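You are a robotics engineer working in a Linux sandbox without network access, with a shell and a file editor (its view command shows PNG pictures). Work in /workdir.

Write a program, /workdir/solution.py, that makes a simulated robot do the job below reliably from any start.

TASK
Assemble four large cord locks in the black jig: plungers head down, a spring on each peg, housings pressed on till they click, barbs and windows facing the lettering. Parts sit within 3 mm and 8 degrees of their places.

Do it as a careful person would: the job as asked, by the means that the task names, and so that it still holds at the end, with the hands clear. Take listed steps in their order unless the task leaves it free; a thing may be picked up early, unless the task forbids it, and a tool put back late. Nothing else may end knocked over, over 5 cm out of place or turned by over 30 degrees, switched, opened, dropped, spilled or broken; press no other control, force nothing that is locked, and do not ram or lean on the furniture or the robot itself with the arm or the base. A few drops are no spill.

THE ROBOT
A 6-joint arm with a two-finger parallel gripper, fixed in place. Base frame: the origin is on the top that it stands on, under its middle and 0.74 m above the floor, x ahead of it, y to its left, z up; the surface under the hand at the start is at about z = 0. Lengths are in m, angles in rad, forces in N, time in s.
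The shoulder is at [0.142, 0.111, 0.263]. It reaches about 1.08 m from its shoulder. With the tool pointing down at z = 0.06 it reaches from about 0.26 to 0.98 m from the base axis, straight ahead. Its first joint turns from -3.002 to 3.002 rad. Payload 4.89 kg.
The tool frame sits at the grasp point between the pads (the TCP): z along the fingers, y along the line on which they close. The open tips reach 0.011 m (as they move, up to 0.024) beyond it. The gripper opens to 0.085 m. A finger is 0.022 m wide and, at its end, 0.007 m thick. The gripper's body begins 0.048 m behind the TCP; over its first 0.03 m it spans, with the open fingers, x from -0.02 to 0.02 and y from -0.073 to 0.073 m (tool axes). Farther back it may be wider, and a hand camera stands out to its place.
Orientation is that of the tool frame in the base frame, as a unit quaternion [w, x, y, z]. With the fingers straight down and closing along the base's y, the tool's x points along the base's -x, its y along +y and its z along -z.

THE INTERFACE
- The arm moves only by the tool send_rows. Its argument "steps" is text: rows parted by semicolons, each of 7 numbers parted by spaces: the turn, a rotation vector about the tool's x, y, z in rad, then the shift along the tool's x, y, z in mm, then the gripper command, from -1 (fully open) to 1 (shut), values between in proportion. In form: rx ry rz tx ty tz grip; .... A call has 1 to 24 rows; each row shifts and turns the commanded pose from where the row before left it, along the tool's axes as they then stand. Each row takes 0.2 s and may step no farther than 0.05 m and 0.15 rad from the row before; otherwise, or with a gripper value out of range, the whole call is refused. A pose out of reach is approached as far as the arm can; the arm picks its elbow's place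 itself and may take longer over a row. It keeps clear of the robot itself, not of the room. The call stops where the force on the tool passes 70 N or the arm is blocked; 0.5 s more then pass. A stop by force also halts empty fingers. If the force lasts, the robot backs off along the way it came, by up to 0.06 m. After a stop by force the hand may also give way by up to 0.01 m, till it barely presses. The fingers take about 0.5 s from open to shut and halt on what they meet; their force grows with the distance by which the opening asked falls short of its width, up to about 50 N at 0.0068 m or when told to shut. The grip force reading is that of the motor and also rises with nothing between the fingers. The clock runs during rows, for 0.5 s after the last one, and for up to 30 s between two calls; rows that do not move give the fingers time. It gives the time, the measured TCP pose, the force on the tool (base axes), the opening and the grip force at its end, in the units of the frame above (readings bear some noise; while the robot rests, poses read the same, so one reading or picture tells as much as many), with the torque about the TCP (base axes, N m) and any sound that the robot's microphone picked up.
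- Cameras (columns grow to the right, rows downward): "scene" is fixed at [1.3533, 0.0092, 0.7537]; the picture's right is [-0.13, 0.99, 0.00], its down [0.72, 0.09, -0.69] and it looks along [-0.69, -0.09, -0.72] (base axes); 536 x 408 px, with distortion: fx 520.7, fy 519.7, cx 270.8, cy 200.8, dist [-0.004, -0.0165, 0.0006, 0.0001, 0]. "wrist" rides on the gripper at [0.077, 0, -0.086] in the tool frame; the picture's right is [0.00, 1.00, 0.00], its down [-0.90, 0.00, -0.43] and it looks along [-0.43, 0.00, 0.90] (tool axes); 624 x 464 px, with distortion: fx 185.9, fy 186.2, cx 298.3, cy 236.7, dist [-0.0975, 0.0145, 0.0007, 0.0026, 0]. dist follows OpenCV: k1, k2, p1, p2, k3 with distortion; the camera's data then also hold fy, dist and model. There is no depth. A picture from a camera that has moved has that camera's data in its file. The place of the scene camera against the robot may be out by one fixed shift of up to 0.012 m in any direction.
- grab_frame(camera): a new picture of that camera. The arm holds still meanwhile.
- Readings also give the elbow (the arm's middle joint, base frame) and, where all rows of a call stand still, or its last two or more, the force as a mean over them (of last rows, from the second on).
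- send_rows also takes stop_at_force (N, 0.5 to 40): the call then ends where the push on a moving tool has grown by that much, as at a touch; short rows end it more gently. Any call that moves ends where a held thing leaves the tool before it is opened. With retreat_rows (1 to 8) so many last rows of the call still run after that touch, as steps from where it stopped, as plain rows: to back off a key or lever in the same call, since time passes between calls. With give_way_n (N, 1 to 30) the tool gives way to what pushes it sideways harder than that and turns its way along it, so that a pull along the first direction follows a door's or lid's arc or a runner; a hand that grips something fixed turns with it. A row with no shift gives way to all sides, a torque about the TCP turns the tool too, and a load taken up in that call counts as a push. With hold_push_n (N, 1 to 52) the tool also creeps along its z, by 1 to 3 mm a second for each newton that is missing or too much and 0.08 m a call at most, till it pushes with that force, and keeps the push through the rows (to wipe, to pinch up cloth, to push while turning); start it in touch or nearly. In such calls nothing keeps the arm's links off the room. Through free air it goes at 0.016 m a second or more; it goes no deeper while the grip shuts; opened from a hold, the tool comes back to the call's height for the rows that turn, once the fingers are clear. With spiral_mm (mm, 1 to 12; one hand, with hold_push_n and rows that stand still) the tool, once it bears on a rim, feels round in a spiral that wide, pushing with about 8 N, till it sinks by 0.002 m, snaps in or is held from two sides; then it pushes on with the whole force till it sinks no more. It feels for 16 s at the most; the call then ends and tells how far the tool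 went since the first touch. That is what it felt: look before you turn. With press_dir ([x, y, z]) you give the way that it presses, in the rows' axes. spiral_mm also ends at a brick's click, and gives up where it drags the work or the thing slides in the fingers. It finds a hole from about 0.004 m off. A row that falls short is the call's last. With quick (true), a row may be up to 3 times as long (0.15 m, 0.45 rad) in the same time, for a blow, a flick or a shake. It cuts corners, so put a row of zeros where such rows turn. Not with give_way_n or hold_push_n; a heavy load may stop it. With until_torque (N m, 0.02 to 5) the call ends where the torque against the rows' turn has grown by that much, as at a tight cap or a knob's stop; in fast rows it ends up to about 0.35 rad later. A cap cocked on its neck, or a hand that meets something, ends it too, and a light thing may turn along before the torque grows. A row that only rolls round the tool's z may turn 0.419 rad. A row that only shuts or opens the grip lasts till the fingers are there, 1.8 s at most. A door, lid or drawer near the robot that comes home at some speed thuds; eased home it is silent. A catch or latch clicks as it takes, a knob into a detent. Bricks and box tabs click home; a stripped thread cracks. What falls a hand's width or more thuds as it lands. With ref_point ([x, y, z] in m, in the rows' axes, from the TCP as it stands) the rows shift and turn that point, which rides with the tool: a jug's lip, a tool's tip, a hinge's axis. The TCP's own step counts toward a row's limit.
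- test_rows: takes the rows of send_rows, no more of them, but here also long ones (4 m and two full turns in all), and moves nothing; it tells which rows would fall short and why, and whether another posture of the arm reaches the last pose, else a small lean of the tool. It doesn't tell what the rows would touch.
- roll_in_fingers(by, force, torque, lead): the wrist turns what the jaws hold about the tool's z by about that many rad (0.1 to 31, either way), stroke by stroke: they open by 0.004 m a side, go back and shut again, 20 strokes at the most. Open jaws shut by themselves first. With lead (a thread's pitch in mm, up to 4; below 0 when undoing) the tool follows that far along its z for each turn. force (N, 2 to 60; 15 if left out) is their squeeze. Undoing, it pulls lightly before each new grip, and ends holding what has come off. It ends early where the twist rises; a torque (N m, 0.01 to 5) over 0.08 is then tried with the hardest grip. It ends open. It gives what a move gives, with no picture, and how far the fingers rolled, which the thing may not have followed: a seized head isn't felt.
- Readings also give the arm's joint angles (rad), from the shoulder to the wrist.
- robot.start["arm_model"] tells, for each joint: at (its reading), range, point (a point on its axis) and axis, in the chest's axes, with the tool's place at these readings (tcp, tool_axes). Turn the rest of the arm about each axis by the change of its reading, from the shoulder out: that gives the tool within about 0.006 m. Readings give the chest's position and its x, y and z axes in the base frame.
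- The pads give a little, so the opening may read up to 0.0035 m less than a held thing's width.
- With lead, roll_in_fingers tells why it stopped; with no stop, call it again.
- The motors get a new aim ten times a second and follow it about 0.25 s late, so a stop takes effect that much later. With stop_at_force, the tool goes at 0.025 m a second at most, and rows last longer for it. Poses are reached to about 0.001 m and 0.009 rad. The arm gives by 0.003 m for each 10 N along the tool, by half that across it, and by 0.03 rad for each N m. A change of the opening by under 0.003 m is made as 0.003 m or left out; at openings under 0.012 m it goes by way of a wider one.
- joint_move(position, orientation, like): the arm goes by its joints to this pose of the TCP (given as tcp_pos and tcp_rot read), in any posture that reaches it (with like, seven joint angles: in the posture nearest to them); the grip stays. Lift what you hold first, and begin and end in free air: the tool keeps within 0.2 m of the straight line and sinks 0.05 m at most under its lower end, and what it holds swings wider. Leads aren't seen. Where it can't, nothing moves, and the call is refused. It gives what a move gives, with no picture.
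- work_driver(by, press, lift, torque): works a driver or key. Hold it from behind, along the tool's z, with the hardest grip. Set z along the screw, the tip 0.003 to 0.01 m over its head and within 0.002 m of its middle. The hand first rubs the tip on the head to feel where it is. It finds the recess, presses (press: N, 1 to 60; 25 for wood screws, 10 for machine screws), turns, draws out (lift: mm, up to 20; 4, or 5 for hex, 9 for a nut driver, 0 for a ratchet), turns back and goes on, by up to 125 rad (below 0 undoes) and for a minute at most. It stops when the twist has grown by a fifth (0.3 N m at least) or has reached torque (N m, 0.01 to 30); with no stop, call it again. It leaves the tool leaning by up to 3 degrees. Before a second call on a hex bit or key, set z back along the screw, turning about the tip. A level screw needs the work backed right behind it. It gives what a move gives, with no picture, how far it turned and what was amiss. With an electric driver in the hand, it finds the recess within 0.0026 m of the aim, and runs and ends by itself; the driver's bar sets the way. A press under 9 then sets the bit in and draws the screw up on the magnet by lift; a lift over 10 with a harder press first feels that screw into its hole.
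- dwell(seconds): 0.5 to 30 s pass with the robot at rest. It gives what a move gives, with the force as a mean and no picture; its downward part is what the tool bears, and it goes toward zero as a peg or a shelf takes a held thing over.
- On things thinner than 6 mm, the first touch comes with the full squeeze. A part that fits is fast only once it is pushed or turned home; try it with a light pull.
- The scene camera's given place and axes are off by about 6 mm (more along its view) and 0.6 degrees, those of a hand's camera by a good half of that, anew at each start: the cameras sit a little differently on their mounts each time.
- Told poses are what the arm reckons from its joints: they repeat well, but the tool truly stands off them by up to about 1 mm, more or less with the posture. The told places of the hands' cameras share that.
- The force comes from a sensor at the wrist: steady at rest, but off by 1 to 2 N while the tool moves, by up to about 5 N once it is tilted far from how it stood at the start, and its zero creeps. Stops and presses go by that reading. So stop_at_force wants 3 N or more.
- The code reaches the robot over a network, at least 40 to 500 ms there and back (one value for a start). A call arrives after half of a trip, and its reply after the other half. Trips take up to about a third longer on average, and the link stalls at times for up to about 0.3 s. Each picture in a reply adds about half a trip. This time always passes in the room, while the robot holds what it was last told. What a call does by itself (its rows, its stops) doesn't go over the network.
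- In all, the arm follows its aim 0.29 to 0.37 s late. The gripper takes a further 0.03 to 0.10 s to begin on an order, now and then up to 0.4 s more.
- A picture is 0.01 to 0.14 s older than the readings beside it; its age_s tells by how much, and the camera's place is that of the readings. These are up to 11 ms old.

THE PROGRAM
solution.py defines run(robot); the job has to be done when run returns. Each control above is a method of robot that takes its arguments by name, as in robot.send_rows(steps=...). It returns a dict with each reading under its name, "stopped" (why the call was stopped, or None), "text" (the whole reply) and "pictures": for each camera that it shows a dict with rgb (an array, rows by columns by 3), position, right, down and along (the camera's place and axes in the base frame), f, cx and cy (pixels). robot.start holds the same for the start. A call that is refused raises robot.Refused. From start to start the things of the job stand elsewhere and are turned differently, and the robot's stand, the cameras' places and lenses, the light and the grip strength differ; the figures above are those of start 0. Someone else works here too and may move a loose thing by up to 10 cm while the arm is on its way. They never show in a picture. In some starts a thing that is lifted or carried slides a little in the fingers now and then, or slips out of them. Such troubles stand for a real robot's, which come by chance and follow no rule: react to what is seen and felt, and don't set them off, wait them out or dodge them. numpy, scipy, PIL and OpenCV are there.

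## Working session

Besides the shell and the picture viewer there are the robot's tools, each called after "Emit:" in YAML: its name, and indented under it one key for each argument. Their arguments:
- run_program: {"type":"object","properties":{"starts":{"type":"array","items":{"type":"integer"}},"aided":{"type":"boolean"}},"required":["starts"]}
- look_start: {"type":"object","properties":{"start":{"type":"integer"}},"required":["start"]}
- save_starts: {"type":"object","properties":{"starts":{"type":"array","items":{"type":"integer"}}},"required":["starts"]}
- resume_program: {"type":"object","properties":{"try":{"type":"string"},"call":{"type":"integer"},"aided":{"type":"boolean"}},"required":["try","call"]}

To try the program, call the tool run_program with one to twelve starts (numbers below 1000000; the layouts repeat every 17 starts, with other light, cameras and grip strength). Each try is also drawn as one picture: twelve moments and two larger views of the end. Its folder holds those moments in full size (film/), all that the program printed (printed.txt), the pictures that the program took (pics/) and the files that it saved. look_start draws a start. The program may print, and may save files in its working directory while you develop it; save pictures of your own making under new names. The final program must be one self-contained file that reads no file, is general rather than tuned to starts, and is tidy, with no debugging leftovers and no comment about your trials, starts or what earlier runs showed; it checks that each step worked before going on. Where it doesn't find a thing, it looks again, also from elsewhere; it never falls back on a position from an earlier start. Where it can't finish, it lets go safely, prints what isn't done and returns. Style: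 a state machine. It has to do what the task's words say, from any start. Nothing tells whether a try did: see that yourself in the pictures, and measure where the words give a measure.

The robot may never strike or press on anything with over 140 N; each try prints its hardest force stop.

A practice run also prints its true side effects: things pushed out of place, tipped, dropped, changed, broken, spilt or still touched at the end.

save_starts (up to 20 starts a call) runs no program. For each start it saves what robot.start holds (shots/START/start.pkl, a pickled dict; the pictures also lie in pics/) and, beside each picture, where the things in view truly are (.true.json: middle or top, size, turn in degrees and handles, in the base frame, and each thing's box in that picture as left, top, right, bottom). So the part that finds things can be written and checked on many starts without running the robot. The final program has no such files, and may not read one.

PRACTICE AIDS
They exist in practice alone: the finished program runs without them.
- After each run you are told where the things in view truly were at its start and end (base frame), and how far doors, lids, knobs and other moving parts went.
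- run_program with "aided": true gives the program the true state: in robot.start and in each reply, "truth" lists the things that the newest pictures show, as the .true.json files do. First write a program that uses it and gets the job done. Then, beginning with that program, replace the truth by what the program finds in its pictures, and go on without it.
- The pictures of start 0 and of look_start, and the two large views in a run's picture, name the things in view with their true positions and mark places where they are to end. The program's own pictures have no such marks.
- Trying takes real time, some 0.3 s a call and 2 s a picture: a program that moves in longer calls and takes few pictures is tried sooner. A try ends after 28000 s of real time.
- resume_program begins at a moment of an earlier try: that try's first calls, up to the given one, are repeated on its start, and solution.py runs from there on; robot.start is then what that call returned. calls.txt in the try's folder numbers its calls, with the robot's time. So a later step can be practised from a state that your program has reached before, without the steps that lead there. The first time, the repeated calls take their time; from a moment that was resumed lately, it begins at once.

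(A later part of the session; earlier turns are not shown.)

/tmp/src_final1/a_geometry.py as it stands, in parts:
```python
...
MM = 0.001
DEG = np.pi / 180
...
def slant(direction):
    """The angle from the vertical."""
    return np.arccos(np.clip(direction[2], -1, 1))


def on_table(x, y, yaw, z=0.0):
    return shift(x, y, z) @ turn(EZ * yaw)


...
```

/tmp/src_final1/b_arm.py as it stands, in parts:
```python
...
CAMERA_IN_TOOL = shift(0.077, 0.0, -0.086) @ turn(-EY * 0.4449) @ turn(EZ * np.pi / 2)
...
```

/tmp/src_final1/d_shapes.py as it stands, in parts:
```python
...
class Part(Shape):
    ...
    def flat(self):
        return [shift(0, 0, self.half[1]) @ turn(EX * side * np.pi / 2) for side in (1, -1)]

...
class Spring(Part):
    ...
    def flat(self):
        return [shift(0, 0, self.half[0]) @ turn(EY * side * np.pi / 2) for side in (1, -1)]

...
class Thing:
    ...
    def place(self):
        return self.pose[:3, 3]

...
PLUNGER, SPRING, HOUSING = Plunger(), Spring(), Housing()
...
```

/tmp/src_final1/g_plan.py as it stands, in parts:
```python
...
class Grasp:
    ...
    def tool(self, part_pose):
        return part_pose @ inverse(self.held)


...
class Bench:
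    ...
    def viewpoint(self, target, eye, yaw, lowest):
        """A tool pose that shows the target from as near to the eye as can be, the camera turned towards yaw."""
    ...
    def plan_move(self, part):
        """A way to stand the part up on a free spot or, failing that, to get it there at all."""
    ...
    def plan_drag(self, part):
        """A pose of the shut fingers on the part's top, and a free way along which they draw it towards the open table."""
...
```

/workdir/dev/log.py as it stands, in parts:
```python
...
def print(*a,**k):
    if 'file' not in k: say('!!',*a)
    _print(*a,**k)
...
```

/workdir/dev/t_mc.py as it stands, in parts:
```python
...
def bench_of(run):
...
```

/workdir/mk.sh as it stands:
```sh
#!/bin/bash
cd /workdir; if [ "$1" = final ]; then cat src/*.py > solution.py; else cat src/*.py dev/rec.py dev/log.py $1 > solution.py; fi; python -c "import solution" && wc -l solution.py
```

```bash
cd /workdir; cat src/j_job.py
```

```text
# ---------------------------------------------------------------- the job

class State(Enum):
    FIND_JIG = auto()
    CALIBRATE = auto()
    SURVEY = auto()
    CHOOSE = auto()
    CLEAR = auto()
    INSPECT = auto()
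    MOVE = auto()
    DRAG = auto()
    FIT = auto()
    CHECK = auto()
    TAKE_OFF = auto()
    PRESS = auto()
    STRAIGHTEN = auto()
    REVIEW = auto()
    RECOVER = auto()
    FINISH = auto()


class Job:
    """The state machine. Each state has a method of its name that does its step and gives the next state."""
    MOST_STEPS, MOST_SETBACKS, MOST_VAIN_SURVEYS, MOST_SQUEEZES, MOST_DRAGS = 360, 30, 4, 4, 10

    def __init__(self, robot):
        self.worker = Worker(robot)
        self.arm, self.bench = self.worker.arm, self.worker.bench
        self.troubles = (Setback, robot.Refused, ValueError, cv2.error)  # the last two: pictures that give no answer
        self.calibrated = self.review_due = False
        self.lock = self.part = self.plan = None
        self.visits = []
        self.setbacks = self.vain_surveys = self.moves = self.drags = 0

    def run(self):
        state = State.FIND_JIG
        for _ in range(self.MOST_STEPS):
            if state is State.FINISH:
                break
            try:
                state = getattr(self, state.name.lower())()
            except self.troubles as trouble:
                print(f"{state.name.lower()}: {trouble}")
                self.setbacks += 1
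                state = State.RECOVER if self.setbacks <= self.MOST_SETBACKS else State.FINISH
        self.finish()

    def find_jig(self):
        if self.worker.seek_jig():
            return State.CALIBRATE
        print("The jig was not found.")
        return State.FINISH

    def calibrate(self):
        """Maps the table, and measures the jig together with the camera's place on the hand."""
        worker, jig = self.worker, self.bench.jig
        views = worker.overview(wide=False)
        worker.map_obstacles(views)
        close = worker.jig_views()
        worker.calibrate_on(views + close, (10, 8, 6, 4, 3, 2, 1.5))
        for _ in range(2):
            worker.map_table(views)
            worker.calibrate_on(views + close, (3, 2, 1.5, 1, 1))
        worker.note_fixtures(views)
        jig.pose = jig.pose @ shift(slot_offset(jig, close))
        if lettering_contrast(jig, close) < 0:
            jig.pose = jig.pose @ turn(EZ * np.pi)
        self.calibrated = True
        return State.CHOOSE

    def survey(self):
        """Maps the table anew, with close views of doubtful locks. After vain surveys it looks harder."""
        worker = self.worker
        views = worker.overview(wide=self.vain_surveys not in (0, 2))
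        views += worker.lock_views([lock for lock in self.bench.locks if lock.doubtful or self.vain_surveys > 1])
        if self.vain_surveys > 2:
            worker.fixtures = 0.0
        if self.vain_surveys > 3:
            worker.fixed_bulk = False
        worker.thorough = self.vain_surveys > 1
        worker.map_table(views)
        return State.CHOOSE

    def promise(self, part):
        """A find counts for less the more often it was looked at, and if it lies far from the jig."""
        visits = sum(apart(part.place, place) < 0.015 for place in self.visits)
        return part.merit - 0.15 * visits - max(0.0, apart(part.place, self.bench.jig.place) - 0.3)

    def choose(self):
        """Doubts are settled first. Then come all plungers, then all springs, then all housings."""
        bench = self.bench
        locks = [lock for lock in bench.locks if not lock.done and not lock.given_up]
        if self.review_due:
            return State.REVIEW
        if not locks:
            return State.FINISH
        lock = self.lock = min(locks, key=lambda lock: (not lock.doubtful, bool(lock.lacking), len(lock.parts)))
        if lock.clicked:
            return State.CHECK
        parts = sorted((part for part in bench.loose if not part.passed_over), key=self.promise, reverse=True)
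        in_the_way = [part for part in parts if self.promise(part) > 0.1 and bench.lies_on(lock, part)]
        if in_the_way:
            self.part, lock.doubtful = in_the_way[0], True
            return State.CLEAR
        if lock.doubtful:
            return State.CHECK
        if not lock.lacking:
            return State.PRESS
        shape = lock.lacking[0]
        wanted = ([part for part in parts if part.shape is shape]
                  + [part for part in parts if SPRING not in (shape, part.shape) and part.merit < SURE])
        if wanted:
            self.part = wanted[0]
            return State.INSPECT
        self.vain_surveys += 1
        if self.vain_surveys <= self.MOST_VAIN_SURVEYS:
            return State.SURVEY
        print(f"No further {shape.name} was found that could be taken.")
        lock.given_up = True
        return State.CHOOSE

    def look_at_part(self):
        """Looks closely at the chosen part. What stays unclear there is passed over till the next survey."""
        expected = self.part
        self.visits.append(expected.place)
        self.part = self.worker.inspect(expected)
        if self.part is None and expected.merit > SURE:
            raise Setback(f"the {expected.shape.name} is not where it was seen")
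        for part in self.bench.loose:
            if part.merit < SURE and apart(part.place, expected.place) < SAME_PLACE:
                part.passed_over = True
        return self.part

    def plan_removal(self, may_drag):
        """Plans to carry the chosen part to a free spot, or else to drag it. Gives the state for that, or None."""
        self.plan = self.bench.plan_move(self.part)
        if self.plan:
            return State.MOVE
        self.plan = may_drag and self.drags < self.MOST_DRAGS and self.bench.plan_drag(self.part)
        return State.DRAG if self.plan else None

    def clear(self):
        """Plans to remove a part that is in the way. What proves to be nothing no longer bars the lock."""
        bench, part = self.bench, self.look_at_part()
        removal = part and self.plan_removal(may_drag=bench.lies_on(self.lock, part))
        if removal:
            for other in bench.loose:
                other.passed_over = False
            return removal
        if part:
            part.passed_over = True
        else:
            bench.loose = [other for other in bench.loose if other.merit > LIKELY or not bench.lies_on(self.lock, other)]
        return State.CHOOSE

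    def inspect(self):
        """Looks closely at the chosen part, and plans how to handle it."""
        bench, part = self.bench, self.look_at_part()
        if part is None or part.shape is not self.lock.lacking[0]:
            return State.CHOOSE
        self.plan = bench.plan_fitting(part, bench.seat(self.lock, part.shape))
        if self.plan:
            return State.FIT
        removal = self.plan_removal(may_drag=self.vain_surveys > 0)
        if removal:
            return removal
        part.passed_over = True
        neighbours = [other for other in bench.loose
                      if apart(other.place, part.place) < 0.06 and not other.passed_over and not bench.on_pin(other)]
        self.part = min(neighbours, key=lambda other: apart(other.place, part.place), default=None)
        return State.CLEAR if self.part else State.CHOOSE

    def move(self):
        """Sets the part down on a free spot, upright if that can be."""
        grasp, target = self.plan
        self.worker.pick(self.part, grasp)
        self.worker.set_down(target)
        self.moves += 1
        if self.moves % 5 == 0:
            raise Setback("moving parts about does not help")
        wanted = not self.lock.doubtful and self.part.shape in self.lock.lacking[:1]
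        return State.INSPECT if wanted else State.CHOOSE

    def drag(self):
        """Draws a part out of a place where the fingers cannot get round it."""
        self.drags += 1
        self.worker.drag(self.part, *self.plan)
        return State.CHOOSE

    def fit(self):
        """Puts the part on the lock. Once it has been over its seat it may be there, whatever goes wrong."""
        (grasp, target), lock = self.plan, self.lock
        self.moves = 0
        self.worker.pick(self.part, grasp)
        snaps = self.arm.snaps
        try:
            self.worker.seat(target)
        finally:
            if apart((self.arm.pose @ grasp.held)[:3, 3], target[:3, 3]) < 0.03:
                lock.parts.append(Thing(self.part.shape, target))
                lock.doubtful = True
                lock.clicked = self.part.shape is HOUSING and self.arm.snaps > snaps
        self.vain_surveys = 0
        return State.CHOOSE

    def check(self):
        """Makes sure that the parts of the lock sit in their places, the right way round."""
        lock = self.lock
        for part in lock.showing:
            seat = self.bench.seat(lock, part.shape)
            if not self.worker.sits_well(part, seat):
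                leans = part.shape is HOUSING and part.seen_within(seat, 5 * MM, 1.4 * SLOT_PLAY)
                return State.STRAIGHTEN if lock.clicked or leans and not lock.squeezes else State.TAKE_OFF
        lock.doubtful = False
        return State.TAKE_OFF if lock.vain_presses == 2 and not lock.clicked else State.CHOOSE

    def take_off(self):
        """Plans to take the top part off the lock again; if it was not seen there, it has to be sought."""
        bench, part = self.bench, self.lock.parts.pop()
        self.lock.doubtful, self.lock.vain_presses = True, 0
        part.ground = bench.ground_under(part)
        self.part, self.plan = part, part.agreement > 0.4 and bench.plan_move(part)
        if not self.plan:
            raise Setback(f"the {part.shape.name} does not sit as it should")
        bench.loose.append(part)
        return State.MOVE

    def press(self):
        """Presses the housing home."""
        lock = self.lock
        lock.clicked = self.worker.press(self.bench.seat(lock, HOUSING))
        lock.doubtful = True
        lock.vain_presses += not lock.clicked
        self.review_due = all(lock.clicked for lock in self.bench.locks)
        return State.CHOOSE

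    def straighten(self):
        """Stands a lock upright that has tipped within the play of its slot."""
        lock = self.lock
        lock.squeezes += 1
        lock.given_up = lock.squeezes > self.MOST_SQUEEZES
        if not lock.given_up:
            self.worker.straighten(self.bench.seat(lock, HOUSING))
        return State.CHOOSE

    def review(self):
        """Has all locks checked once more, at the end and after a mishap, since something may have touched them."""
        self.review_due = False
        for lock in self.bench.locks:
            lock.doubtful |= bool(lock.parts)
        return State.CHOOSE

    def recover(self):
        self.review_due = True
        self.worker.free_hand()
        return State.SURVEY if self.calibrated else State.FIND_JIG

    def finish(self):
        for step in (self.worker.free_hand, self.worker.let_go):
            try:
                step()
            except self.troubles as trouble:
                print(f"finish: {trouble}")
        for number, lock in enumerate(self.bench.locks, 1):
            if not lock.clicked:
                print(f"Not done: lock {number} lacks {', '.join(shape.name for shape in lock.lacking) or 'the click'}.")
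            elif lock.doubtful:
                print(f"Not done: lock {number} was not seen to stand straight.")


def run(robot):
    Job(robot).run()
```

```bash
cd /workdir; cat > /tmp/far.py <<'E'
import sys; sys.argv=['x','1']
src=open('/workdir/dev/t_mc.py').read().split("def work")[0]; exec(src)
sc,_=bench_of('039_start105'); b=sc.bench; print(b.jig.place,b.linkage.shoulder)
rng=np.random.default_rng(0)
keep=np.linalg.norm(b.clutter[:,:2]-b.jig.place[:2],axis=1)
print('far clutter',(keep>0.45).sum(),b.clutter[keep>.45].min(0),b.clutter[keep>.45].max(0))
b.clutter=b.clutter[(b.clutter[:,0]<1.0)]
for x in (1.0,1.05,1.1,1.15,1.21,1.25):
    out=[]
    for yaw in (0,45,90):
        p=Thing(HOUSING,on_table(x,.06,yaw*DEG)@HOUSING.flat()[0],.8,.8); b.loose=[p]
        pl=b.plan_move(p); dr=None if pl else b.plan_drag(p)
        out.append('move%.0f'%(slant(-pl[0].tool(p.pose)[:3,2])/DEG) if pl else 'drag%.0f'%(slant(-dr[0][:3,2])/DEG) if dr else None)
    vp=[]
    for leans in HOUSING.looks[0]:
        s=np.array([np.tan(leans[0]*DEG),np.tan(leans[1]*DEG),1])*.105
        t=b.viewpoint(p.place,p.place+s,0,.034); vp.append(None if t is None else np.round(((t@CAMERA_IN_TOOL)[:3,3]-p.place)/MM).astype(int).tolist())
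    print(x,out,vp,flush=True)
E
python /tmp/far.py; grep -n "def find_clutter" -A48 src/f_scene.py; grep -n "def find_parts" -A50 src/f_scene.py; grep -n "def bulk_distance" -A8 src/g_plan.py
```

```text
[ 0.7  -0.14  0.  ] [ 0.06 -0.    0.26]
far clutter 5831 [ 0.01 -0.74  0.01] [1.37 0.44 0.09]
1.0 ['move12', 'move12', 'move12'] [[-21, -95, 105], [0, 0, 121], [0, 116, 126]]
1.05 ['move25', 'move35', 'move25'] [[0, -116, 126], [-16, 0, 136], [-21, 116, 126]]
1.1 ['move45', 'drag35', 'move45'] [[-21, -116, 147], [-16, 0, 168], [-42, 116, 147]]
1.15 [None, None, None] [[-42, -137, 169], [-63, 0, 168], [-64, 73, 169]]
1.21 [None, None, None] [None, None, None]
1.25 [None, None, None] [None, None, None]
88:def find_clutter(plan, views, blocks, walls, known_bulk):
89-    """Points that fill the space of unknown things, the cells that are bare, and the cells that bulky things take.
90-
91-    What is not seen, on the plan or around it, counts as taken by something bulky.
92-    """
93-    covered = covered_table(plan, views) | known_bulk
94-    unknown = covered & ~np.any([plan.footprint(block.points(), 5 * MM) for block in blocks], 0)
95-    bulky = plan.grown(broad(unknown, plan, 24 * MM), 12 * MM) & unknown | known_bulk
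96-    tall = plan.grown(bulky, 6 * MM)
97-    for wall in walls:
98-        tall &= ~plan.footprint(wall.corners(), 18 * MM)
99-    rim = tall & plan.grown(~tall, 4 * MM)
100-    sparse = np.zeros(plan.shape, bool)
101-    sparse[::4, ::4] = True
102-    points = [plan.at(0.012)[unknown & ~plan.grown(bulky, 6 * MM)], plan.at(0.085)[tall & sparse]]
103-    points += [plan.at(height)[rim] for height in np.arange(0.013, 0.086, 0.018)]
104-    around = lattice(plan.low - 0.2, 0.2 - plan.low, 0.015)
105-    points.append(carry(plan.pose, np.insert(around[(np.abs(around) > -plan.low).any(-1)], 2, 0.085, 1)))
106-    return np.concatenate(points), ~covered, bulky
107-
108-
109-def lettering_contrast(jig, views):
110-    """How much more the jig's -y side than its +y side bears a pale line of writing, with black above and below it."""
111-    contrasts = []
112-    for side in (-1, 1):
113-        face = carry(jig.pose @ shift(y=side * JIG.size[1] / 2), lattice((-0.06, 0, 0.002), (0.06, 0, 0.018), 1 * MM))
114-        facing = [view for view in views if side * unit(view.eye - jig.place) @ jig.pose[:3, 1] > 0.3]
115-        lights = [view.look_up("light", face)[:, 0] for view in facing]
116-        lines = [np.log(light[:, 5:11].mean(1) / np.maximum(light[:, :2].mean(1), light[:, 14:].mean(1))) for light in lights]
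117-        contrasts.append(max([np.nanmedian(line) for line in lines if np.isfinite(line).mean() > 0.5], default=0.15))
118-    return contrasts[0] - contrasts[1]
119-
120-
121-def slot_offset(jig, views):
122-    """How far along the jig its dark slots lie from where its outline puts them."""
123-    shifts = np.arange(-7, 7, 0.1) * MM
124-    band = lattice((0.6, -2, 0), (2.2, 2, 0), 0.8).reshape(-1, 3) * MM
125-    contrasts = []
126-    for view, slot, end in product(views, SLOTS, (-1, 1)):
127-        edge = np.c_[slot + end * SLOT_LENGTH / 2 + shifts, 0 * shifts, 0 * shifts + JIG.size[2]][:, None]
128-        outer, inner = (view.look_up("light", carry(jig.pose, edge + band * (side, 1, 1))) for side in (end, -end))
129-        contrasts.append(np.clip(np.log((outer.mean(1) + 0.02) / (inner.mean(1) + 0.02)), -0.5, 0.5))
130-    return shifts[np.nansum(contrasts, 0).argmax()]
131-
132-
133-def orientations(shape):
134-    """Ways that a part can stand or lie on a level top, and ways that it can lean on something."""
135-    yaws = np.arange(0, 360, 12) * DEG
136-    level = [turn(EZ * yaw) for yaw in yaws[:15]] + [turn(EZ * yaw) @ turn(EX * np.pi / 2) for yaw in yaws]
228:def find_parts(plan, views, bench, thorough):
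229-    """The white parts that lie loose on the plan. Leaning poses are tried beside known things or, if thorough, anywhere."""
230-    white, found = white_map(plan, views, bench), []
231-    for _ in range(24):
232-        cell = np.unravel_index(white.argmax(), white.shape)
233-        if white[cell] < 0.2:
234-            break
235-        spot = plan.points[cell]
236-        white[apart(plan.points, spot) < 14 * MM] = 0
237-        patches = [WhitePatch(spot + EZ * (ground + 0.012), ground, views, bench.boxes(), found + bench.checked)
238-                   for ground in bench.floors_near(spot, 0.0)]
239-        patches = [patch for patch in patches if patch.views]
240-        things = [thing for patch in patches for thing in patch.fits(leaning=False)]
241-        things += [patch.fitted(part.shape, part.pose, part.off_level() > 2 * MM) for patch in patches[:1] for part in bench.loose
242-                   if part.shape is not SPRING and apart(part.place, spot) < 14 * MM]
243-        props = bench.blocks + [part for part in found + bench.loose if part.merit > LIKELY]
244-        propped = any(apart(prop.points(), spot).min() < 22 * MM for prop in props)
245-        if (thorough or propped) and all(thing.merit < 0.78 for thing in things):
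246-            things += [thing for patch in patches for thing in patch.fits(leaning=True)]
247-        thing = max(things, key=lambda thing: thing.merit, default=None)
248-        if thing and thing.merit > 0.35:
249-            found.append(thing)
250-            white[plan.footprint(thing.points(), 9 * MM)] = 0
251-    return [thing for thing in found
252-            if not any(part.shape is thing.shape and apart(part.place, thing.place) < 5 * MM for part in bench.fitted)
253-            and not any(thing.merit < min(other.merit, LIKELY) and apart(other.place, thing.place) < 14 * MM for other in found)]
254-
255-
108:    def bulk_distance(self, points):
109-        """How far these points lie from the nearest bulky thing."""
110-        plan, distances = self.bulk_map
111-        return sample(distances, plan.cells(points))
112-
113-    @property
114-    def blocks(self):
115-        return [self.jig, *self.racks] if self.jig else []
116-
```

```bash
cd /workdir; grep -n "TRAVEL_HEIGHT\|OVERHANG" src/*.py; cat runs/0{39,42,45,56,64}_*/printed.txt | grep -v "^calls\|^clicked" | sort | uniq -c | sort -rn; sed -n 82,200p src/i_hands.py; ./mk.sh
```

```text
src/g_plan.py:3:TRAVEL_HEIGHT = 0.065
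src/g_plan.py:205:        for level in TRAVEL_HEIGHT + overhang + np.array([0, 0.02, 0.05, 0.09, 0.15, 0.24]):
src/g_plan.py:207:            if all(underside(pose, opening) > TRAVEL_HEIGHT + overhang - 5 * MM
src/h_look.py:52:            low = raised(arm.aim, max(0.0, TRAVEL_HEIGHT - underside(arm.aim, min(opening, arm.opening))))
src/i_hands.py:3:OVERHANG = 0.016
src/i_hands.py:58:        self.travel(tool, OVERHANG)
src/i_hands.py:168:        arm.back_off(EZ, max(0.005, TRAVEL_HEIGHT + OVERHANG - underside(arm.aim, arm.opening)))
     41 fit: the part has slipped from the fingers
     15 move: the part has slipped from the fingers
      5 take_off: the spring does not sit as it should
      5 take_off: the plunger does not sit as it should
      5 move: something is in the way of the fingers
      4 fit: the spring is not in the fingers as it should be
      4 No further housing was found that could be taken.
      3 move: the spring is not in the fingers as it should be
      3 inspect: the housing is not where it was seen
      3 Not done: lock 4 lacks housing.
      2 take_off: the housing does not sit as it should
      2 move: the housing has moved
      2 move: the fingers do not reach the ground
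      2 fit: the housing does not go in
      1 move: the plunger is not in the fingers as it should be
      1 move: the free spot is taken
      1 move: moving parts about does not help
      1 fit: the plunger is not in the fingers as it should be
      1 fit: the plunger does not go in
      1 fit: stopped above the jig
      1 Not done: lock 3 lacks housing.
        part.pose, part.ground, part.merit, part.passed_over = target, 0.0, 0.8, False
        self.bench.loose.append(part)

    def drag(self, part, tool, way):
        """Presses lightly on a part's top with shut fingers, and draws it along."""
        arm = self.arm
        self.set_fingers(0.0)
        self.travel(raised(tool, 0.03))
        if not 0 < arm.feel(raised(tool, -4 * MM), 3, stride=1.5 * MM) < 9 * MM:
            raise Setback(f"the {part.shape.name} is not felt where it was seen")
        arm.push(4, way)
        arm.back_off(EZ, 0.04)
        part.pose, part.merit = shift(*way) @ part.pose, SURE

    def seat(self, target):
        """Lowers the held part into its place, feeling around for it where it stops short."""
        arm, (part, grasp) = self.arm, self.load
        shape, tool = part.shape, grasp.tool(target)
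        self.carry_to(raised(tool, shape.entry + 8 * MM))
        for offset in shape.search:
            goal = shift(*target[:3, :2] @ offset * MM) @ tool
            if not arm.settle(raised(goal, shape.entry)):
                raise Setback("stopped above the jig")
            left = arm.feel(raised(goal, -2 * MM), shape.seat_force, stride=1.25 * MM)
            self.check_load()
            if left - 2 * MM < shape.seat_play:
                self.release()
                return
        raise Setback(f"the {shape.name} does not go in")

    def sits_well(self, part, seat):
        """Whether a part is in its seat. A spring is felt for; the others are measured, and must face the lettering."""
        if part.shape is SPRING:
            part.agreement = float(abs(self.touch_top(part)) < 3 * MM)
            self.arm.back_off(EZ, 0.03)
            return part.agreement > 0
        views, boxes, foot = [], self.bench.jig.boxes(), shift(0, 0, SLOT_FLOOR - seat[2, 3])
        guesses = [seat @ foot @ turn(EX * lean) @ inverse(foot) for lean in (0, SLOT_PLAY, -SLOT_PLAY)]
        for leans in part.shape.looks:
            views += self.views_around(seat, leans)
            fits = [fit_pose(part.shape, guess, views, spread_of(2, 2, 8, 8), (4, 3, 2, 1.5, 1, 1), boxes) for guess in guesses]
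            seen = max(fits, key=lambda fit: fit.agreement)
            if read_marks(seen, views, boxes) > 1.2 and seen.agreement > 0.4:
                break
        part.pose, part.agreement = seen.pose, seen.agreement
        return part.seen_within(seat, 2.2 * MM, 6 * DEG)

    def touch_top(self, part):
        """Feels down on a part with shut fingers. Gives how much higher than its top they stop."""
        arm, top = self.arm, part.place[2] + part.shape.half[2]
        tool = tool_pose(np.r_[part.place[:2], top + tip_reach(0)], self.handy_yaw(self.bench.jig.pose))
        self.set_fingers(0.0)
        self.travel(raised(tool, 0.028))
        if not arm.feel(raised(tool, 0.012), 4, stride=4 * MM):
            arm.settle(raised(tool, 8 * MM))
            arm.feel(raised(tool, -4 * MM), 3)
        return underside(arm.pose, 0.0) - top

    def press(self, seat):
        """Presses on the housing in this seat, harder and harder, till it clicks."""
        arm, before = self.arm, self.arm.snaps
        if abs(self.touch_top(Thing(HOUSING, seat))) < 3 * MM:
            for force in (20, 32, 44, 52, 52):
                if arm.snaps == before:
                    arm.push(force)
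            arm.ease_off()
        arm.back_off(EZ, 0.04)
        return arm.snaps > before

    def straighten(self, seat):
        """Shuts the fingers on the housing in this seat, so that its lock stands upright, and opens them again."""
        arm, thickness = self.arm, 2 * HOUSING.half[1]
        tool = tool_pose(seat[:3, 3] + EZ * (tip_reach(thickness) - 4 * MM), self.handy_yaw(seat))
        self.set_fingers(thickness + 0.02)
        self.travel(raised(tool, 0.035))
        if not arm.settle(raised(tool, 0.024)) or arm.feel(tool, 4, stride=2 * MM) > 1.5 * MM:
            raise Setback("something is in the way of the fingers")
        for opening in (0.0, thickness + 0.02):
            arm.set_opening(opening)
        arm.back_off(EZ, 0.04)

    def free_hand(self):
        """Gets the hand clear and empty; what it still holds is set down on the table."""
        arm = self.arm
        if self.load and (self.load[0] in self.bench.loose or arm.width < 2 * MM):
            self.release()
        arm.back_off(EZ, max(0.005, TRAVEL_HEIGHT + OVERHANG - underside(arm.aim, arm.opening)))
        if self.load:
            part, grasp = self.load
            grasp.width, grasp.opening = arm.width, arm.width + 12 * MM
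            rest = min(part.shape.rests(), key=lambda rest: slant(-grasp.tool(rest)[:3, 2])
                       + (not stands_clear(grasp.tool(rest), grasp.width, -2 * MM)))
            target = self.bench.free_place(Thing(part.shape, arm.pose @ grasp.held), grasp, rest)
            self.set_down(part.pose if target is None else target, leeway=0.03)

    def let_go(self):
        """Lowers what the hand holds till it touches, opens, and draws back."""
        if self.load:
            self.arm.feel(raised(self.arm.aim, -underside(self.arm.aim, self.arm.opening)), 3, stride=2 * MM)
            self.release()
        self.arm.back_off(EZ, 0.08)


2550 solution.py
```

Emit:
run_program:
  starts: [145,146]
  aided: true

```text
start 145: the program ran to its end; ended at 1638 s after 908 calls; force stops 0; side effects: none; picture: runs/065_start145/film.png
truly, at the start (base frame, m): large lock plunger middle [0.566, -0.177, 0.012], turned -170.0 degrees; large lock plunger middle [0.433, -0.085, 0.012], turned -133.0 degrees; large lock plunger middle [0.383, -0.326, 0.012], turned -168.0 degrees; large lock plunger middle [0.701, -0.359, 0.012], turned 70.0 degrees; large lock housing middle [0.782, -0.269, 0.007], turned -150.0 degrees; large lock housing middle [0.523, -0.366, 0.013], turned -26.0 degrees; large lock housing middle [0.712, -0.273, 0.007], turned -58.0 degrees; large lock housing middle [0.71, -0.132, 0.007], turned -19.0 degrees; spring rack middle [0.418, -0.23, 0.011], turned -149.0 degrees; housing rack middle [0.528, -0.392, 0.011], turned -172.0 degrees; plunger rack middle [0.657, -0.192, 0.007], turned -177.0 degrees; yellow cord tip middle [0.285, -0.314, 0.006], turned 180.0 degrees; yellow drawcord middle [0.265, -0.228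, 0.003]; yellow cord tip middle [0.244, -0.314, 0.006], turned -180.0 degrees; leaflet middle [0.606, -0.555, 0.133], turned -179.0 degrees; red cord tip middle [0.199, -0.314, 0.006], turned 180.0 degrees
truly, at the end (base frame, m): large lock housing middle [0.579, -0.295, 0.037], turned -180.0 degrees; large lock housing middle [0.527, -0.295, 0.037], turned -180.0 degrees; large lock housing middle [0.631, -0.295, 0.037], turned -180.0 degrees; large lock housing middle [0.475, -0.295, 0.037], turned -180.0 degrees; plunger rack middle [0.659, -0.192, 0.007], turned -177.0 degrees; spring rack middle [0.418, -0.23, 0.011], turned -149.0 degrees; housing rack middle [0.528, -0.392, 0.011], turned -172.0 degrees; yellow drawcord middle [0.265, -0.228, 0.003]; leaflet middle [0.606, -0.555, 0.133], turned -179.0 degrees; red drawcord middle [0.178, -0.228, 0.003]
fit: the part has slipped from the fingers
clicked 4 setbacks 1 cpu 84
calls 908 pics 215 t 1638

start 146: the program ran to its end; ended at 2027 s after 1062 calls; force stops 0; side effects: none; picture: runs/065_start146/film.png
truly, at the start (base frame, m): large lock plunger middle [0.802, -0.075, 0.012], turned 63.0 degrees; large lock plunger middle [0.675, -0.092, 0.012], turned -152.0 degrees; large lock plunger middle [0.507, -0.084, 0.012], turned -108.0 degrees; large lock plunger middle [0.92, -0.303, 0.012], turned -109.0 degrees; large lock housing middle [0.954, -0.131, 0.007], turned 139.0 degrees; large lock housing middle [0.847, -0.07, 0.007], turned 174.0 degrees; large lock housing middle [0.855, -0.197, 0.007], turned 99.0 degrees; large lock housing middle [0.859, -0.31, 0.007], turned 139.0 degrees; spring rack middle [0.577, -0.157, 0.011], turned 177.0 degrees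; plunger rack middle [0.808, -0.15, 0.007], turned 180.0 degrees; housing rack middle [0.703, -0.335, 0.011], turned 180.0 degrees; yellow drawcord middle [0.415, -0.178, 0.003]; yellow cord tip middle [0.435, -0.264, 0.006], turned 180.0 degrees; yellow cord tip middle [0.394, -0.264, 0.006], turned -180.0 degrees; red drawcord middle [0.328, -0.178, 0.003]; red cord tip middle [0.349, -0.264, 0.006], turned 180.0 degrees
truly, at the end (base frame, m): large lock housing middle [0.677, -0.245, 0.037], turned 180.0 degrees; large lock housing middle [0.625, -0.245, 0.037], turned 180.0 degrees; large lock housing middle [0.729, -0.245, 0.037], turned 180.0 degrees; large lock housing middle [0.781, -0.245, 0.037], turned 180.0 degrees; plunger rack middle [0.807, -0.15, 0.007], turned 180.0 degrees; spring rack middle [0.577, -0.157, 0.011], turned 177.0 degrees; housing rack middle [0.703, -0.335, 0.011], turned 180.0 degrees; yellow cord tip middle [0.435, -0.264, 0.006], turned 180.0 degrees; yellow drawcord middle [0.415, -0.178, 0.003]; leaflet middle [0.714, -0.506, 0.133], turned -179.0 degrees; yellow cord tip middle [0.394, -0.264, 0.006], turned -180.0 degrees; red cord tip middle [0.349, -0.264, 0.006], turned 180.0 degrees; red drawcord middle [0.328, -0.178, 0.003]; red cord tip middle [0.308, -0.264, 0.006], turned -180.0 degrees
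fit: the part has slipped from the fingers
fit: the part has slipped from the fingers
move: the part has slipped from the fingers
clicked 4 setbacks 3 cpu 149
calls 1062 pics 257 t 2026
```

Emit:
run_program:
  starts: [145,146]
  aided: false

```text
start 145: the program ran to its end; ended at 1522 s after 814 calls; force stops 0; side effects: none; picture: runs/066_start145/film.png
truly, at the start (base frame, m): large lock plunger middle [0.566, -0.177, 0.012], turned -170.0 degrees; large lock plunger middle [0.433, -0.085, 0.012], turned -133.0 degrees; large lock plunger middle [0.383, -0.326, 0.012], turned -168.0 degrees; large lock plunger middle [0.701, -0.359, 0.012], turned 70.0 degrees; large lock housing middle [0.782, -0.269, 0.007], turned -150.0 degrees; large lock housing middle [0.523, -0.366, 0.013], turned -26.0 degrees; large lock housing middle [0.712, -0.273, 0.007], turned -58.0 degrees; large lock housing middle [0.71, -0.132, 0.007], turned -19.0 degrees; spring rack middle [0.418, -0.23, 0.011], turned -149.0 degrees; housing rack middle [0.528, -0.392, 0.011], turned -172.0 degrees; plunger rack middle [0.657, -0.192, 0.007], turned -177.0 degrees; yellow cord tip middle [0.285, -0.314, 0.006], turned 180.0 degrees; yellow drawcord middle [0.265, -0.228, 0.003]; yellow cord tip middle [0.244, -0.314, 0.006], turned -180.0 degrees; leaflet middle [0.606, -0.555, 0.133], turned -179.0 degrees; red cord tip middle [0.199, -0.314, 0.006], turned 180.0 degrees
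truly, at the end (base frame, m): large lock housing middle [0.631, -0.295, 0.037], turned -180.0 degrees; large lock housing middle [0.527, -0.295, 0.037], turned 180.0 degrees; large lock housing middle [0.579, -0.295, 0.037], turned 180.0 degrees; large lock housing middle [0.475, -0.295, 0.037], turned -179.0 degrees; plunger rack middle [0.659, -0.192, 0.007], turned -177.0 degrees; spring rack middle [0.418, -0.229, 0.011], turned -149.0 degrees; housing rack middle [0.528, -0.392, 0.011], turned -172.0 degrees; yellow drawcord middle [0.265, -0.228, 0.003]; leaflet middle [0.606, -0.555, 0.133], turned -179.0 degrees; red drawcord middle [0.178, -0.228, 0.003]
fit: the part has slipped from the fingers
clicked 4 setbacks 1 cpu 77
calls 814 pics 174 t 1522

start 146: the program ran to its end; ended at 2184 s after 1153 calls; force stops 0; side effects: none; picture: runs/066_start146/film.png
truly, at the start (base frame, m): large lock plunger middle [0.802, -0.075, 0.012], turned 63.0 degrees; large lock plunger middle [0.675, -0.092, 0.012], turned -152.0 degrees; large lock plunger middle [0.507, -0.084, 0.012], turned -108.0 degrees; large lock plunger middle [0.92, -0.303, 0.012], turned -109.0 degrees; large lock housing middle [0.954, -0.131, 0.007], turned 139.0 degrees; large lock housing middle [0.847, -0.07, 0.007], turned 174.0 degrees; large lock housing middle [0.855, -0.197, 0.007], turned 99.0 degrees; large lock housing middle [0.859, -0.31, 0.007], turned 139.0 degrees; spring rack middle [0.577, -0.157, 0.011], turned 177.0 degrees; plunger rack middle [0.808, -0.15, 0.007], turned 180.0 degrees; housing rack middle [0.703, -0.335, 0.011], turned 180.0 degrees; yellow drawcord middle [0.415, -0.178, 0.003]; yellow cord tip middle [0.435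, -0.264, 0.006], turned 180.0 degrees; yellow cord tip middle [0.394, -0.264, 0.006], turned -180.0 degrees; red drawcord middle [0.328, -0.178, 0.003]; red cord tip middle [0.349, -0.264, 0.006], turned 180.0 degrees
truly, at the end (base frame, m): large lock housing middle [0.625, -0.245, 0.037], turned 180.0 degrees; large lock housing middle [0.677, -0.245, 0.037], turned -180.0 degrees; large lock housing middle [0.729, -0.245, 0.037], turned 180.0 degrees; large lock housing middle [0.781, -0.245, 0.037], turned 180.0 degrees; plunger rack middle [0.808, -0.15, 0.007], turned 180.0 degrees; spring rack middle [0.578, -0.157, 0.011], turned 177.0 degrees; housing rack middle [0.703, -0.335, 0.011], turned 180.0 degrees; yellow cord tip middle [0.435, -0.264, 0.006], turned 180.0 degrees; yellow drawcord middle [0.415, -0.178, 0.003]; leaflet middle [0.714, -0.506, 0.133], turned -179.0 degrees; yellow cord tip middle [0.394, -0.264, 0.006], turned -180.0 degrees; red cord tip middle [0.349, -0.264, 0.006], turned 180.0 degrees; red drawcord middle [0.328, -0.178, 0.003]; red cord tip middle [0.308, -0.264, 0.006], turned -180.0 degrees
inspect: the housing is not where it was seen
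fit: the part has slipped from the fingers
move: the part has slipped from the fingers
fit: the part has slipped from the fingers
clicked 4 setbacks 4 cpu 124
calls 1153 pics 259 t 2183
```

```bash
cd /workdir; grep -n "STOP" -B5 -A3 runs/066_start14*/log.txt | cut -c1-220 | head -60; grep -h "STOP" runs/0{39,42,45,56,52,57,62}_*/log.txt | grep -v "left the tool" | cut -c10-150 | sed 's/row [0-9]*//' | cut -c1-110 | sort | uniq -c | sort -rn | head -20
```

```text
runs/066_start145/log.txt-35- 229  454 seated spring True [0.0 0.0 0.0 | 0.0 0.0 0.0] 1.00 lead 3.0 no truth
runs/066_start145/log.txt-36- 241  471 seated plunger True [-0.6 -0.4 0.1 | -0.0 -0.2 -1.9] 0.72 lead 2.2 no truth
runs/066_start145/log.txt-37- 247  479 insp spring [402.4 -238.9 23.0 | 120.9 0.0 0.0] 0.90 lead 2.2 gr 14 no truth
runs/066_start145/log.txt-38- 247  479 == fit 1 spring
runs/066_start145/log.txt-39- 247  479 pick w4.3 o16.3 tilt 0 camz 0.00 held [0.0 0.0 25.2 | 0.0 0.0 180.0] under 24.0
runs/066_start145/log.txt:40: 256  498    STOP stopped in row 9: the held thing left the tool; the commanded pose is now the measured one [] w 0.0 None
runs/066_start145/log.txt-41- 256  498 !! fit: the part has slipped from the fingers
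runs/066_start145/log.txt-42- 256  498 == recover 1 spring
runs/066_start145/log.txt-43- 261  504 == survey 1 spring
--
runs/066_start146/log.txt-117- 656 1266    feel left 4.9 under 0.2 xy [-0.18 -0.03] F [-0.9 -1.1  2.2] 
runs/066_start146/log.txt-118- 667 1283 insp housing [783.3 -48.3 14.2 | 119.5 0.0 0.0] 0.82 lead 2.8 gr 0 no truth
runs/066_start146/log.txt-119- 667 1283 == fit 2 housing
runs/066_start146/log.txt-120- 667 1283 pick w13.7 o25.7 tilt 0 camz 0.00 held [0.0 0.0 18.1 | 0.0 0.0 180.0] under 8.2
runs/066_start146/log.txt-121- 671 1289    there True 0.90 [ 0.1  -0.21  0.  ]
runs/066_start146/log.txt:122: 676 1302    STOP stopped in row 14: the held thing left the tool; the commanded pose is now the measured one [] w 0.0 None
runs/066_start146/log.txt-123- 676 1302 !! fit: the part has slipped from the fingers
runs/066_start146/log.txt-124- 676 1302 == recover 2 housing
runs/066_start146/log.txt-125- 681 1308 == survey 2 housing
--
runs/066_start146/log.txt-158- 866 1663 insp housing [953.3 -131.7 7.1 | 139.2 0.0 90.0] 0.87 lead 1.4 gr 0 no truth
runs/066_start146/log.txt-159- 866 1663 == move 3 housing
runs/066_start146/log.txt-160- 866 1663 pick w43.2 o55.2 tilt 0 camz 0.00 held [0.0 0.0 16.0 | 90.0 0.0 -90.0] under 1.1
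runs/066_start146/log.txt-161- 870 1672    there True 0.75 [-0.44  0.07 -0.02]
runs/066_start146/log.txt-162- 873 1680    feel left 1.8 under -0.8 xy [ 0.06 -0.5 ] F [0.4 0.1 2.2] 
runs/066_start146/log.txt:163: 880 1695    STOP stopped in row 1: the held thing left the tool; the commanded pose is now the measured one [] w 0.0 None
runs/066_start146/log.txt-164- 880 1695 !! move: the part has slipped from the fingers
runs/066_start146/log.txt-165- 880 1695 == recover 3 housing
runs/066_start146/log.txt-166- 885 1701 == survey 3 housing
--
runs/066_start146/log.txt-180- 967 1854    feel left 4.9 under 0.2 xy [ 0.71 -0.13] F [-1.1 -0.8  2. ] 
runs/066_start146/log.txt-181- 979 1873 insp housing [741.2 -27.5 13.9 | -119.9 0.0 0.0] 0.88 lead 2.9 gr 0 no truth
runs/066_start146/log.txt-182- 979 1873 == fit 3 housing
runs/066_start146/log.txt-183- 979 1873 pick w13.7 o25.7 tilt 0 camz 0.00 held [0.0 0.0 18.1 | 0.0 0.0 180.0] under 7.9
runs/066_start146/log.txt-184- 983 1880    there True 0.88 [ 0.09 -0.08  0.01]
runs/066_start146/log.txt:185: 989 1893    STOP stopped in row 10: the held thing left the tool; the commanded pose is now the measured one [] w 0.0 None
runs/066_start146/log.txt-186- 989 1893 !! fit: the part has slipped from the fingers
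runs/066_start146/log.txt-187- 989 1893 == recover 3 housing
runs/066_start146/log.txt-188- 994 1899 == survey 3 housing
      4     STOP stopped in : the force on the tool passed its limit at 70 N (the readings are from after the stop); t
      3     STOP stopped in : the arm was blocked (forearm on something outside); the commanded pose is now the measur
```

```bash
cd /workdir; grep "passed its limit" -B3 runs/0{39,42,45,56,52,57,62}_*/log.txt | cut -c6-190; for s in 145 146; do python - $s <<'E'
import sys
L=[l.split() for l in open(f'/workdir/runs/064_start{sys.argv[1]}/calls.txt') if l[0].isdigit()]
t=0; out=''
for l in L:
    d=float(l[1])-t; t=float(l[1])
    out+= '| ' if l[3]=='grab_frame' else '%.1f '%d
    if l[3]=='grab_frame': out+='\n#%s '%l[0]
print('\n'.join(x for x in out.split('\n') if len(x)>45))
E
echo; done
```

```text
042_start112/log.txt- 418  862 == move 3 spring
042_start112/log.txt- 418  862 pick w4.3 o12.3 tilt 0 camz 0.00 held [-4.2 0.0 23.0 | 0.0 -90.0 0.0] under 15.0
042_start112/log.txt- 425  886    feel left 2.4 under 13.9 xy [0.02 0.12] F [ 0.8 -0.5  1. ] 
042_start112/log.txt: 426  887    STOP stopped in row 1: the force on the tool passed its limit at 70 N (the readings are from after the stop); the commanded pose is now the measured on

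052_start201/log.txt- 738 1325 == move 3 spring
052_start201/log.txt- 738 1325 pick w4.3 o16.3 tilt 0 camz 0.00 held [5.0 0.0 23.0 | 0.0 -90.0 0.0] under 1.0
052_start201/log.txt- 745 1345    feel left 2.4 under -0.1 xy [0.22 0.09] F [1.1 0.2 0.4] 
052_start201/log.txt: 751 1354    STOP stopped in row 1: the force on the tool passed its limit at 70 N (the readings are from after the stop); the commanded pose is now the measured on

052_start201/log.txt-1239 2228 == move 3 spring
052_start201/log.txt-1239 2228 pick w4.3 o16.3 tilt 0 camz 0.00 held [15.0 0.0 23.0 | 0.0 -90.0 0.0] under 1.0
052_start201/log.txt-1249 2256    feel left 2.7 under 0.1 xy [0.3  0.26] F [-0.5  0.1  0.4] 
052_start201/log.txt:1255 2264    STOP stopped in row 1: the force on the tool passed its limit at 70 N (the readings are from after the stop); the commanded pose is now the measured on

052_start201/log.txt-1345 2421 == move 3 spring
052_start201/log.txt-1345 2421 pick w4.3 o16.3 tilt 0 camz 0.00 held [16.2 0.0 23.0 | 0.0 -90.0 0.0] under 1.0
052_start201/log.txt-1355 2450    feel left 2.8 under 0.3 xy [-0.13 -0.1 ] F [-0.8  1.  -0.6] 
052_start201/log.txt:1358 2454    STOP stopped in row 1: the force on the tool passed its limit at 70 N (the readings are from after the stop); the commanded pose is now the measured on
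#55 1.6 1.5 1.6 1.5 1.5 4.4 1.1 1.3 5.6 0.9 1.5 1.5 1.6 1.5 1.5 2.7 1.5 1.2 1.1 1.4 1.3 2.9 | 
#92 1.6 1.6 1.5 1.6 1.6 4.3 1.1 1.3 5.6 0.9 1.5 3.0 1.5 1.5 1.5 1.6 1.5 2.7 1.6 1.1 1.1 1.3 1.8 2.3 | 
#131 1.6 1.5 4.3 1.8 1.3 4.7 3.7 2.2 1.1 1.2 1.1 1.3 1.3 5.6 1.5 | 
#155 1.5 4.4 1.1 1.3 4.8 1.6 1.5 1.5 1.5 1.6 2.7 1.5 1.2 1.1 1.3 1.5 2.4 | 
#187 1.6 1.5 4.3 1.2 1.3 5.3 1.6 2.7 1.5 1.2 1.1 1.3 1.5 2.4 | 
#212 1.5 1.3 4.2 1.5 4.3 1.1 1.4 5.5 2.1 1.6 3.5 1.1 1.1 1.1 1.5 1.1 1.7 1.7 1.6 1.5 1.5 1.5 1.6 3.0 1.1 1.2 1.3 1.5 2.4 | 
#256 1.5 1.4 4.1 1.5 4.3 1.2 1.3 5.3 1.5 1.5 1.6 1.5 1.5 3.6 1.1 1.2 1.1 1.3 1.1 1.8 1.5 1.5 2.8 1.1 1.1 1.4 1.5 2.3 | 
#299 1.5 1.5 4.7 1.5 1.6 4.3 1.1 1.4 5.5 3.1 1.6 1.5 1.5 1.5 3.8 1.1 1.1 1.3 1.3 1.1 4.2 1.7 1.5 1.5 1.6 2.8 1.1 1.1 1.3 1.5 2.4 | 
#341 1.5 1.5 4.8 1.5 1.5 1.5 1.6 4.3 1.1 1.3 5.6 3.1 1.5 3.6 1.2 1.1 1.1 1.3 1.1 4.2 1.7 1.5 1.5 2.8 1.1 1.2 1.4 1.5 2.3 | 
#386 1.6 1.6 4.3 1.7 1.5 1.5 1.7 1.4 5.5 2.3 3.7 2.5 1.1 1.1 1.2 1.3 1.1 5.0 | 
#413 1.6 4.3 1.1 1.4 4.9 1.5 5.0 1.2 1.1 1.1 1.3 1.4 2.3 | 
#431 1.7 1.5 2.3 1.5 1.6 3.1 3.1 4.3 1.2 1.1 1.3 1.5 2.5 | 
#460 1.5 1.6 1.5 1.5 4.3 1.8 1.5 1.6 1.7 1.3 5.6 2.3 3.7 2.0 1.1 1.1 1.1 1.4 1.1 4.9 | 
#489 1.6 1.6 4.3 1.1 1.4 5.5 1.8 1.5 1.5 5.5 1.2 1.1 1.1 1.3 1.4 5.5 1.8 | 
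#511 1.5 1.6 2.3 1.5 1.6 1.5 1.5 1.5 3.2 3.1 3.1 4.4 1.1 1.2 1.4 1.5 2.3 | 
#549 1.6 4.3 1.6 1.5 1.5 1.6 1.5 1.5 1.7 1.4 5.5 4.8 3.7 2.6 1.1 1.1 1.1 1.4 1.1 5.5 1.4 | 
#580 1.6 4.3 1.1 1.4 5.5 2.1 1.6 5.0 1.1 1.1 1.1 1.4 1.7 2.3 | 
#599 1.6 1.6 2.3 1.7 1.5 1.5 1.6 1.5 1.5 2.7 3.2 4.3 1.1 1.1 1.3 1.6 2.3 | 
#631 1.6 4.3 1.6 1.5 1.5 1.5 1.6 1.5 1.7 1.3 5.6 2.5 3.7 2.1 1.1 1.1 1.2 1.3 1.1 5.6 1.5 | 
#662 1.6 4.4 1.1 1.3 5.6 2.1 1.5 5.0 1.2 1.1 1.1 1.3 1.3 2.4 | 
#681 1.5 1.5 2.4 1.5 1.5 1.5 1.5 3.2 3.1 4.3 1.1 1.2 1.3 1.3 2.9 | 

#52 1.7 1.6 1.6 1.6 4.4 1.2 1.5 4.6 1.6 2.8 1.6 1.2 1.2 1.4 1.4 2.4 | 
#84 1.7 4.5 1.1 1.5 5.6 1.6 1.6 2.8 1.6 1.2 1.2 1.5 1.6 2.4 | 
#114 1.7 4.4 1.2 1.4 5.6 1.6 1.6 1.6 3.0 1.7 2.8 1.6 1.2 1.2 1.4 1.4 2.4 | 
#146 1.7 1.6 1.6 4.5 1.2 1.4 5.4 1.6 1.6 1.6 1.6 2.8 1.6 1.2 1.2 1.4 1.4 2.4 | 
#175 1.6 1.4 4.2 1.6 4.4 1.2 1.4 4.8 1.6 1.7 1.6 3.7 1.2 1.2 1.2 1.4 1.3 1.8 1.6 1.6 3.1 1.2 1.2 1.4 1.6 2.4 | 
#212 1.6 1.4 4.2 1.6 1.6 1.6 1.6 1.6 4.4 1.3 1.3 5.0 1.6 3.9 1.2 1.1 1.2 1.5 1.2 1.8 1.6 1.6 1.6 1.6 1.6 1.6 3.1 1.2 1.2 1.4 1.6 2.4 | 
#259 1.6 1.4 4.2 1.6 4.4 1.2 1.4 4.9 1.6 4.0 1.2 1.2 1.2 1.4 1.3 1.8 1.6 1.6 1.6 1.6 3.3 1.2 1.2 1.4 1.6 2.4 | 
#300 1.6 1.6 4.2 1.6 1.6 4.4 1.2 1.5 4.8 1.6 1.6 3.7 1.2 1.2 1.2 1.4 1.2 1.8 1.8 1.6 3.1 1.2 1.2 1.4 1.6 2.4 | 
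#346 1.6 4.5 2.2 1.6 1.9 1.4 5.6 2.2 3.8 2.8 1.3 1.1 1.2 1.4 1.4 4.0 | 
#372 1.7 4.4 1.9 1.6 1.6 1.6 1.9 1.4 5.7 1.8 3.8 2.5 1.2 1.2 1.2 1.4 1.2 4.0 | 
#399 1.7 1.6 4.4 1.2 1.4 5.7 1.0 1.6 1.6 5.6 1.2 1.2 1.2 1.4 1.4 2.4 | 
#420 1.7 1.4 2.5 1.8 1.6 1.5 1.7 1.6 1.6 3.1 3.2 3.2 4.4 1.2 1.2 1.4 1.6 2.4 | 
#454 1.7 4.4 1.9 1.6 1.9 1.4 5.7 2.4 3.8 2.5 1.2 1.2 1.2 1.4 1.2 4.2 | 
#479 1.7 1.6 1.6 1.6 1.6 4.4 1.3 1.4 4.7 1.1 1.2 1.2 1.2 1.3 1.4 1.4 3.6 | 
#518 1.7 1.6 2.6 1.8 1.6 3.2 1.2 1.2 1.4 1.6 2.4 | 
#538 1.9 1.5 2.4 1.8 1.6 3.1 1.2 1.2 1.4 1.6 2.4 | 
#554 1.8 1.6 2.5 1.8 1.6 3.3 1.2 1.2 1.5 1.4 2.4 | 
#580 1.7 4.4 2.0 1.6 1.6 1.6 1.2 1.4 4.6 3.8 2.4 1.2 1.2 1.2 1.5 1.4 3.6 | 
#607 1.7 1.6 1.6 4.4 1.9 1.6 1.6 1.9 1.4 5.7 2.6 3.8 2.5 1.2 1.2 1.2 1.4 1.3 4.0 | 
#635 1.7 4.4 1.2 1.4 5.5 1.6 1.6 5.8 1.2 1.2 1.2 1.4 1.4 2.4 | 
#654 1.7 1.6 2.4 2.0 1.6 1.6 1.6 3.3 3.2 3.2 4.4 1.2 1.2 1.4 1.6 2.4 | 
#686 1.7 4.4 2.2 1.6 1.6 1.6 1.6 1.6 1.9 1.4 5.8 2.0 3.8 2.8 1.1 1.3 1.2 1.4 1.2 5.6 1.1 | 
#716 1.7 1.6 1.6 1.6 1.6 4.4 1.9 1.6 1.6 1.6 1.9 1.4 5.6 2.8 3.8 2.5 1.2 1.2 1.2 1.5 1.2 5.6 1.4 | 
#750 1.7 1.6 4.4 1.2 1.5 5.6 1.8 1.6 5.6 1.2 1.2 1.2 1.4 1.4 2.4 | 
#770 1.7 1.6 2.4 1.8 1.6 1.6 2.9 3.4 1.4 4.4 1.2 1.2 1.4 1.6 2.5 | 
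#800 1.7 1.6 4.4 1.9 1.6 1.9 1.4 5.6 3.2 3.8 2.3 1.2 1.2 1.2 1.4 1.2 5.7 3.0 | 
#828 1.7 1.6 4.4 1.2 1.4 5.7 3.2 1.6 1.6 1.6 1.6 5.8 1.2 1.2 1.2 1.4 1.4 2.4 | 
#851 1.6 1.6 2.4 1.8 1.6 1.6 1.7 3.0 3.2 4.4 1.2 1.4 1.5 1.6 3.0 | 
```

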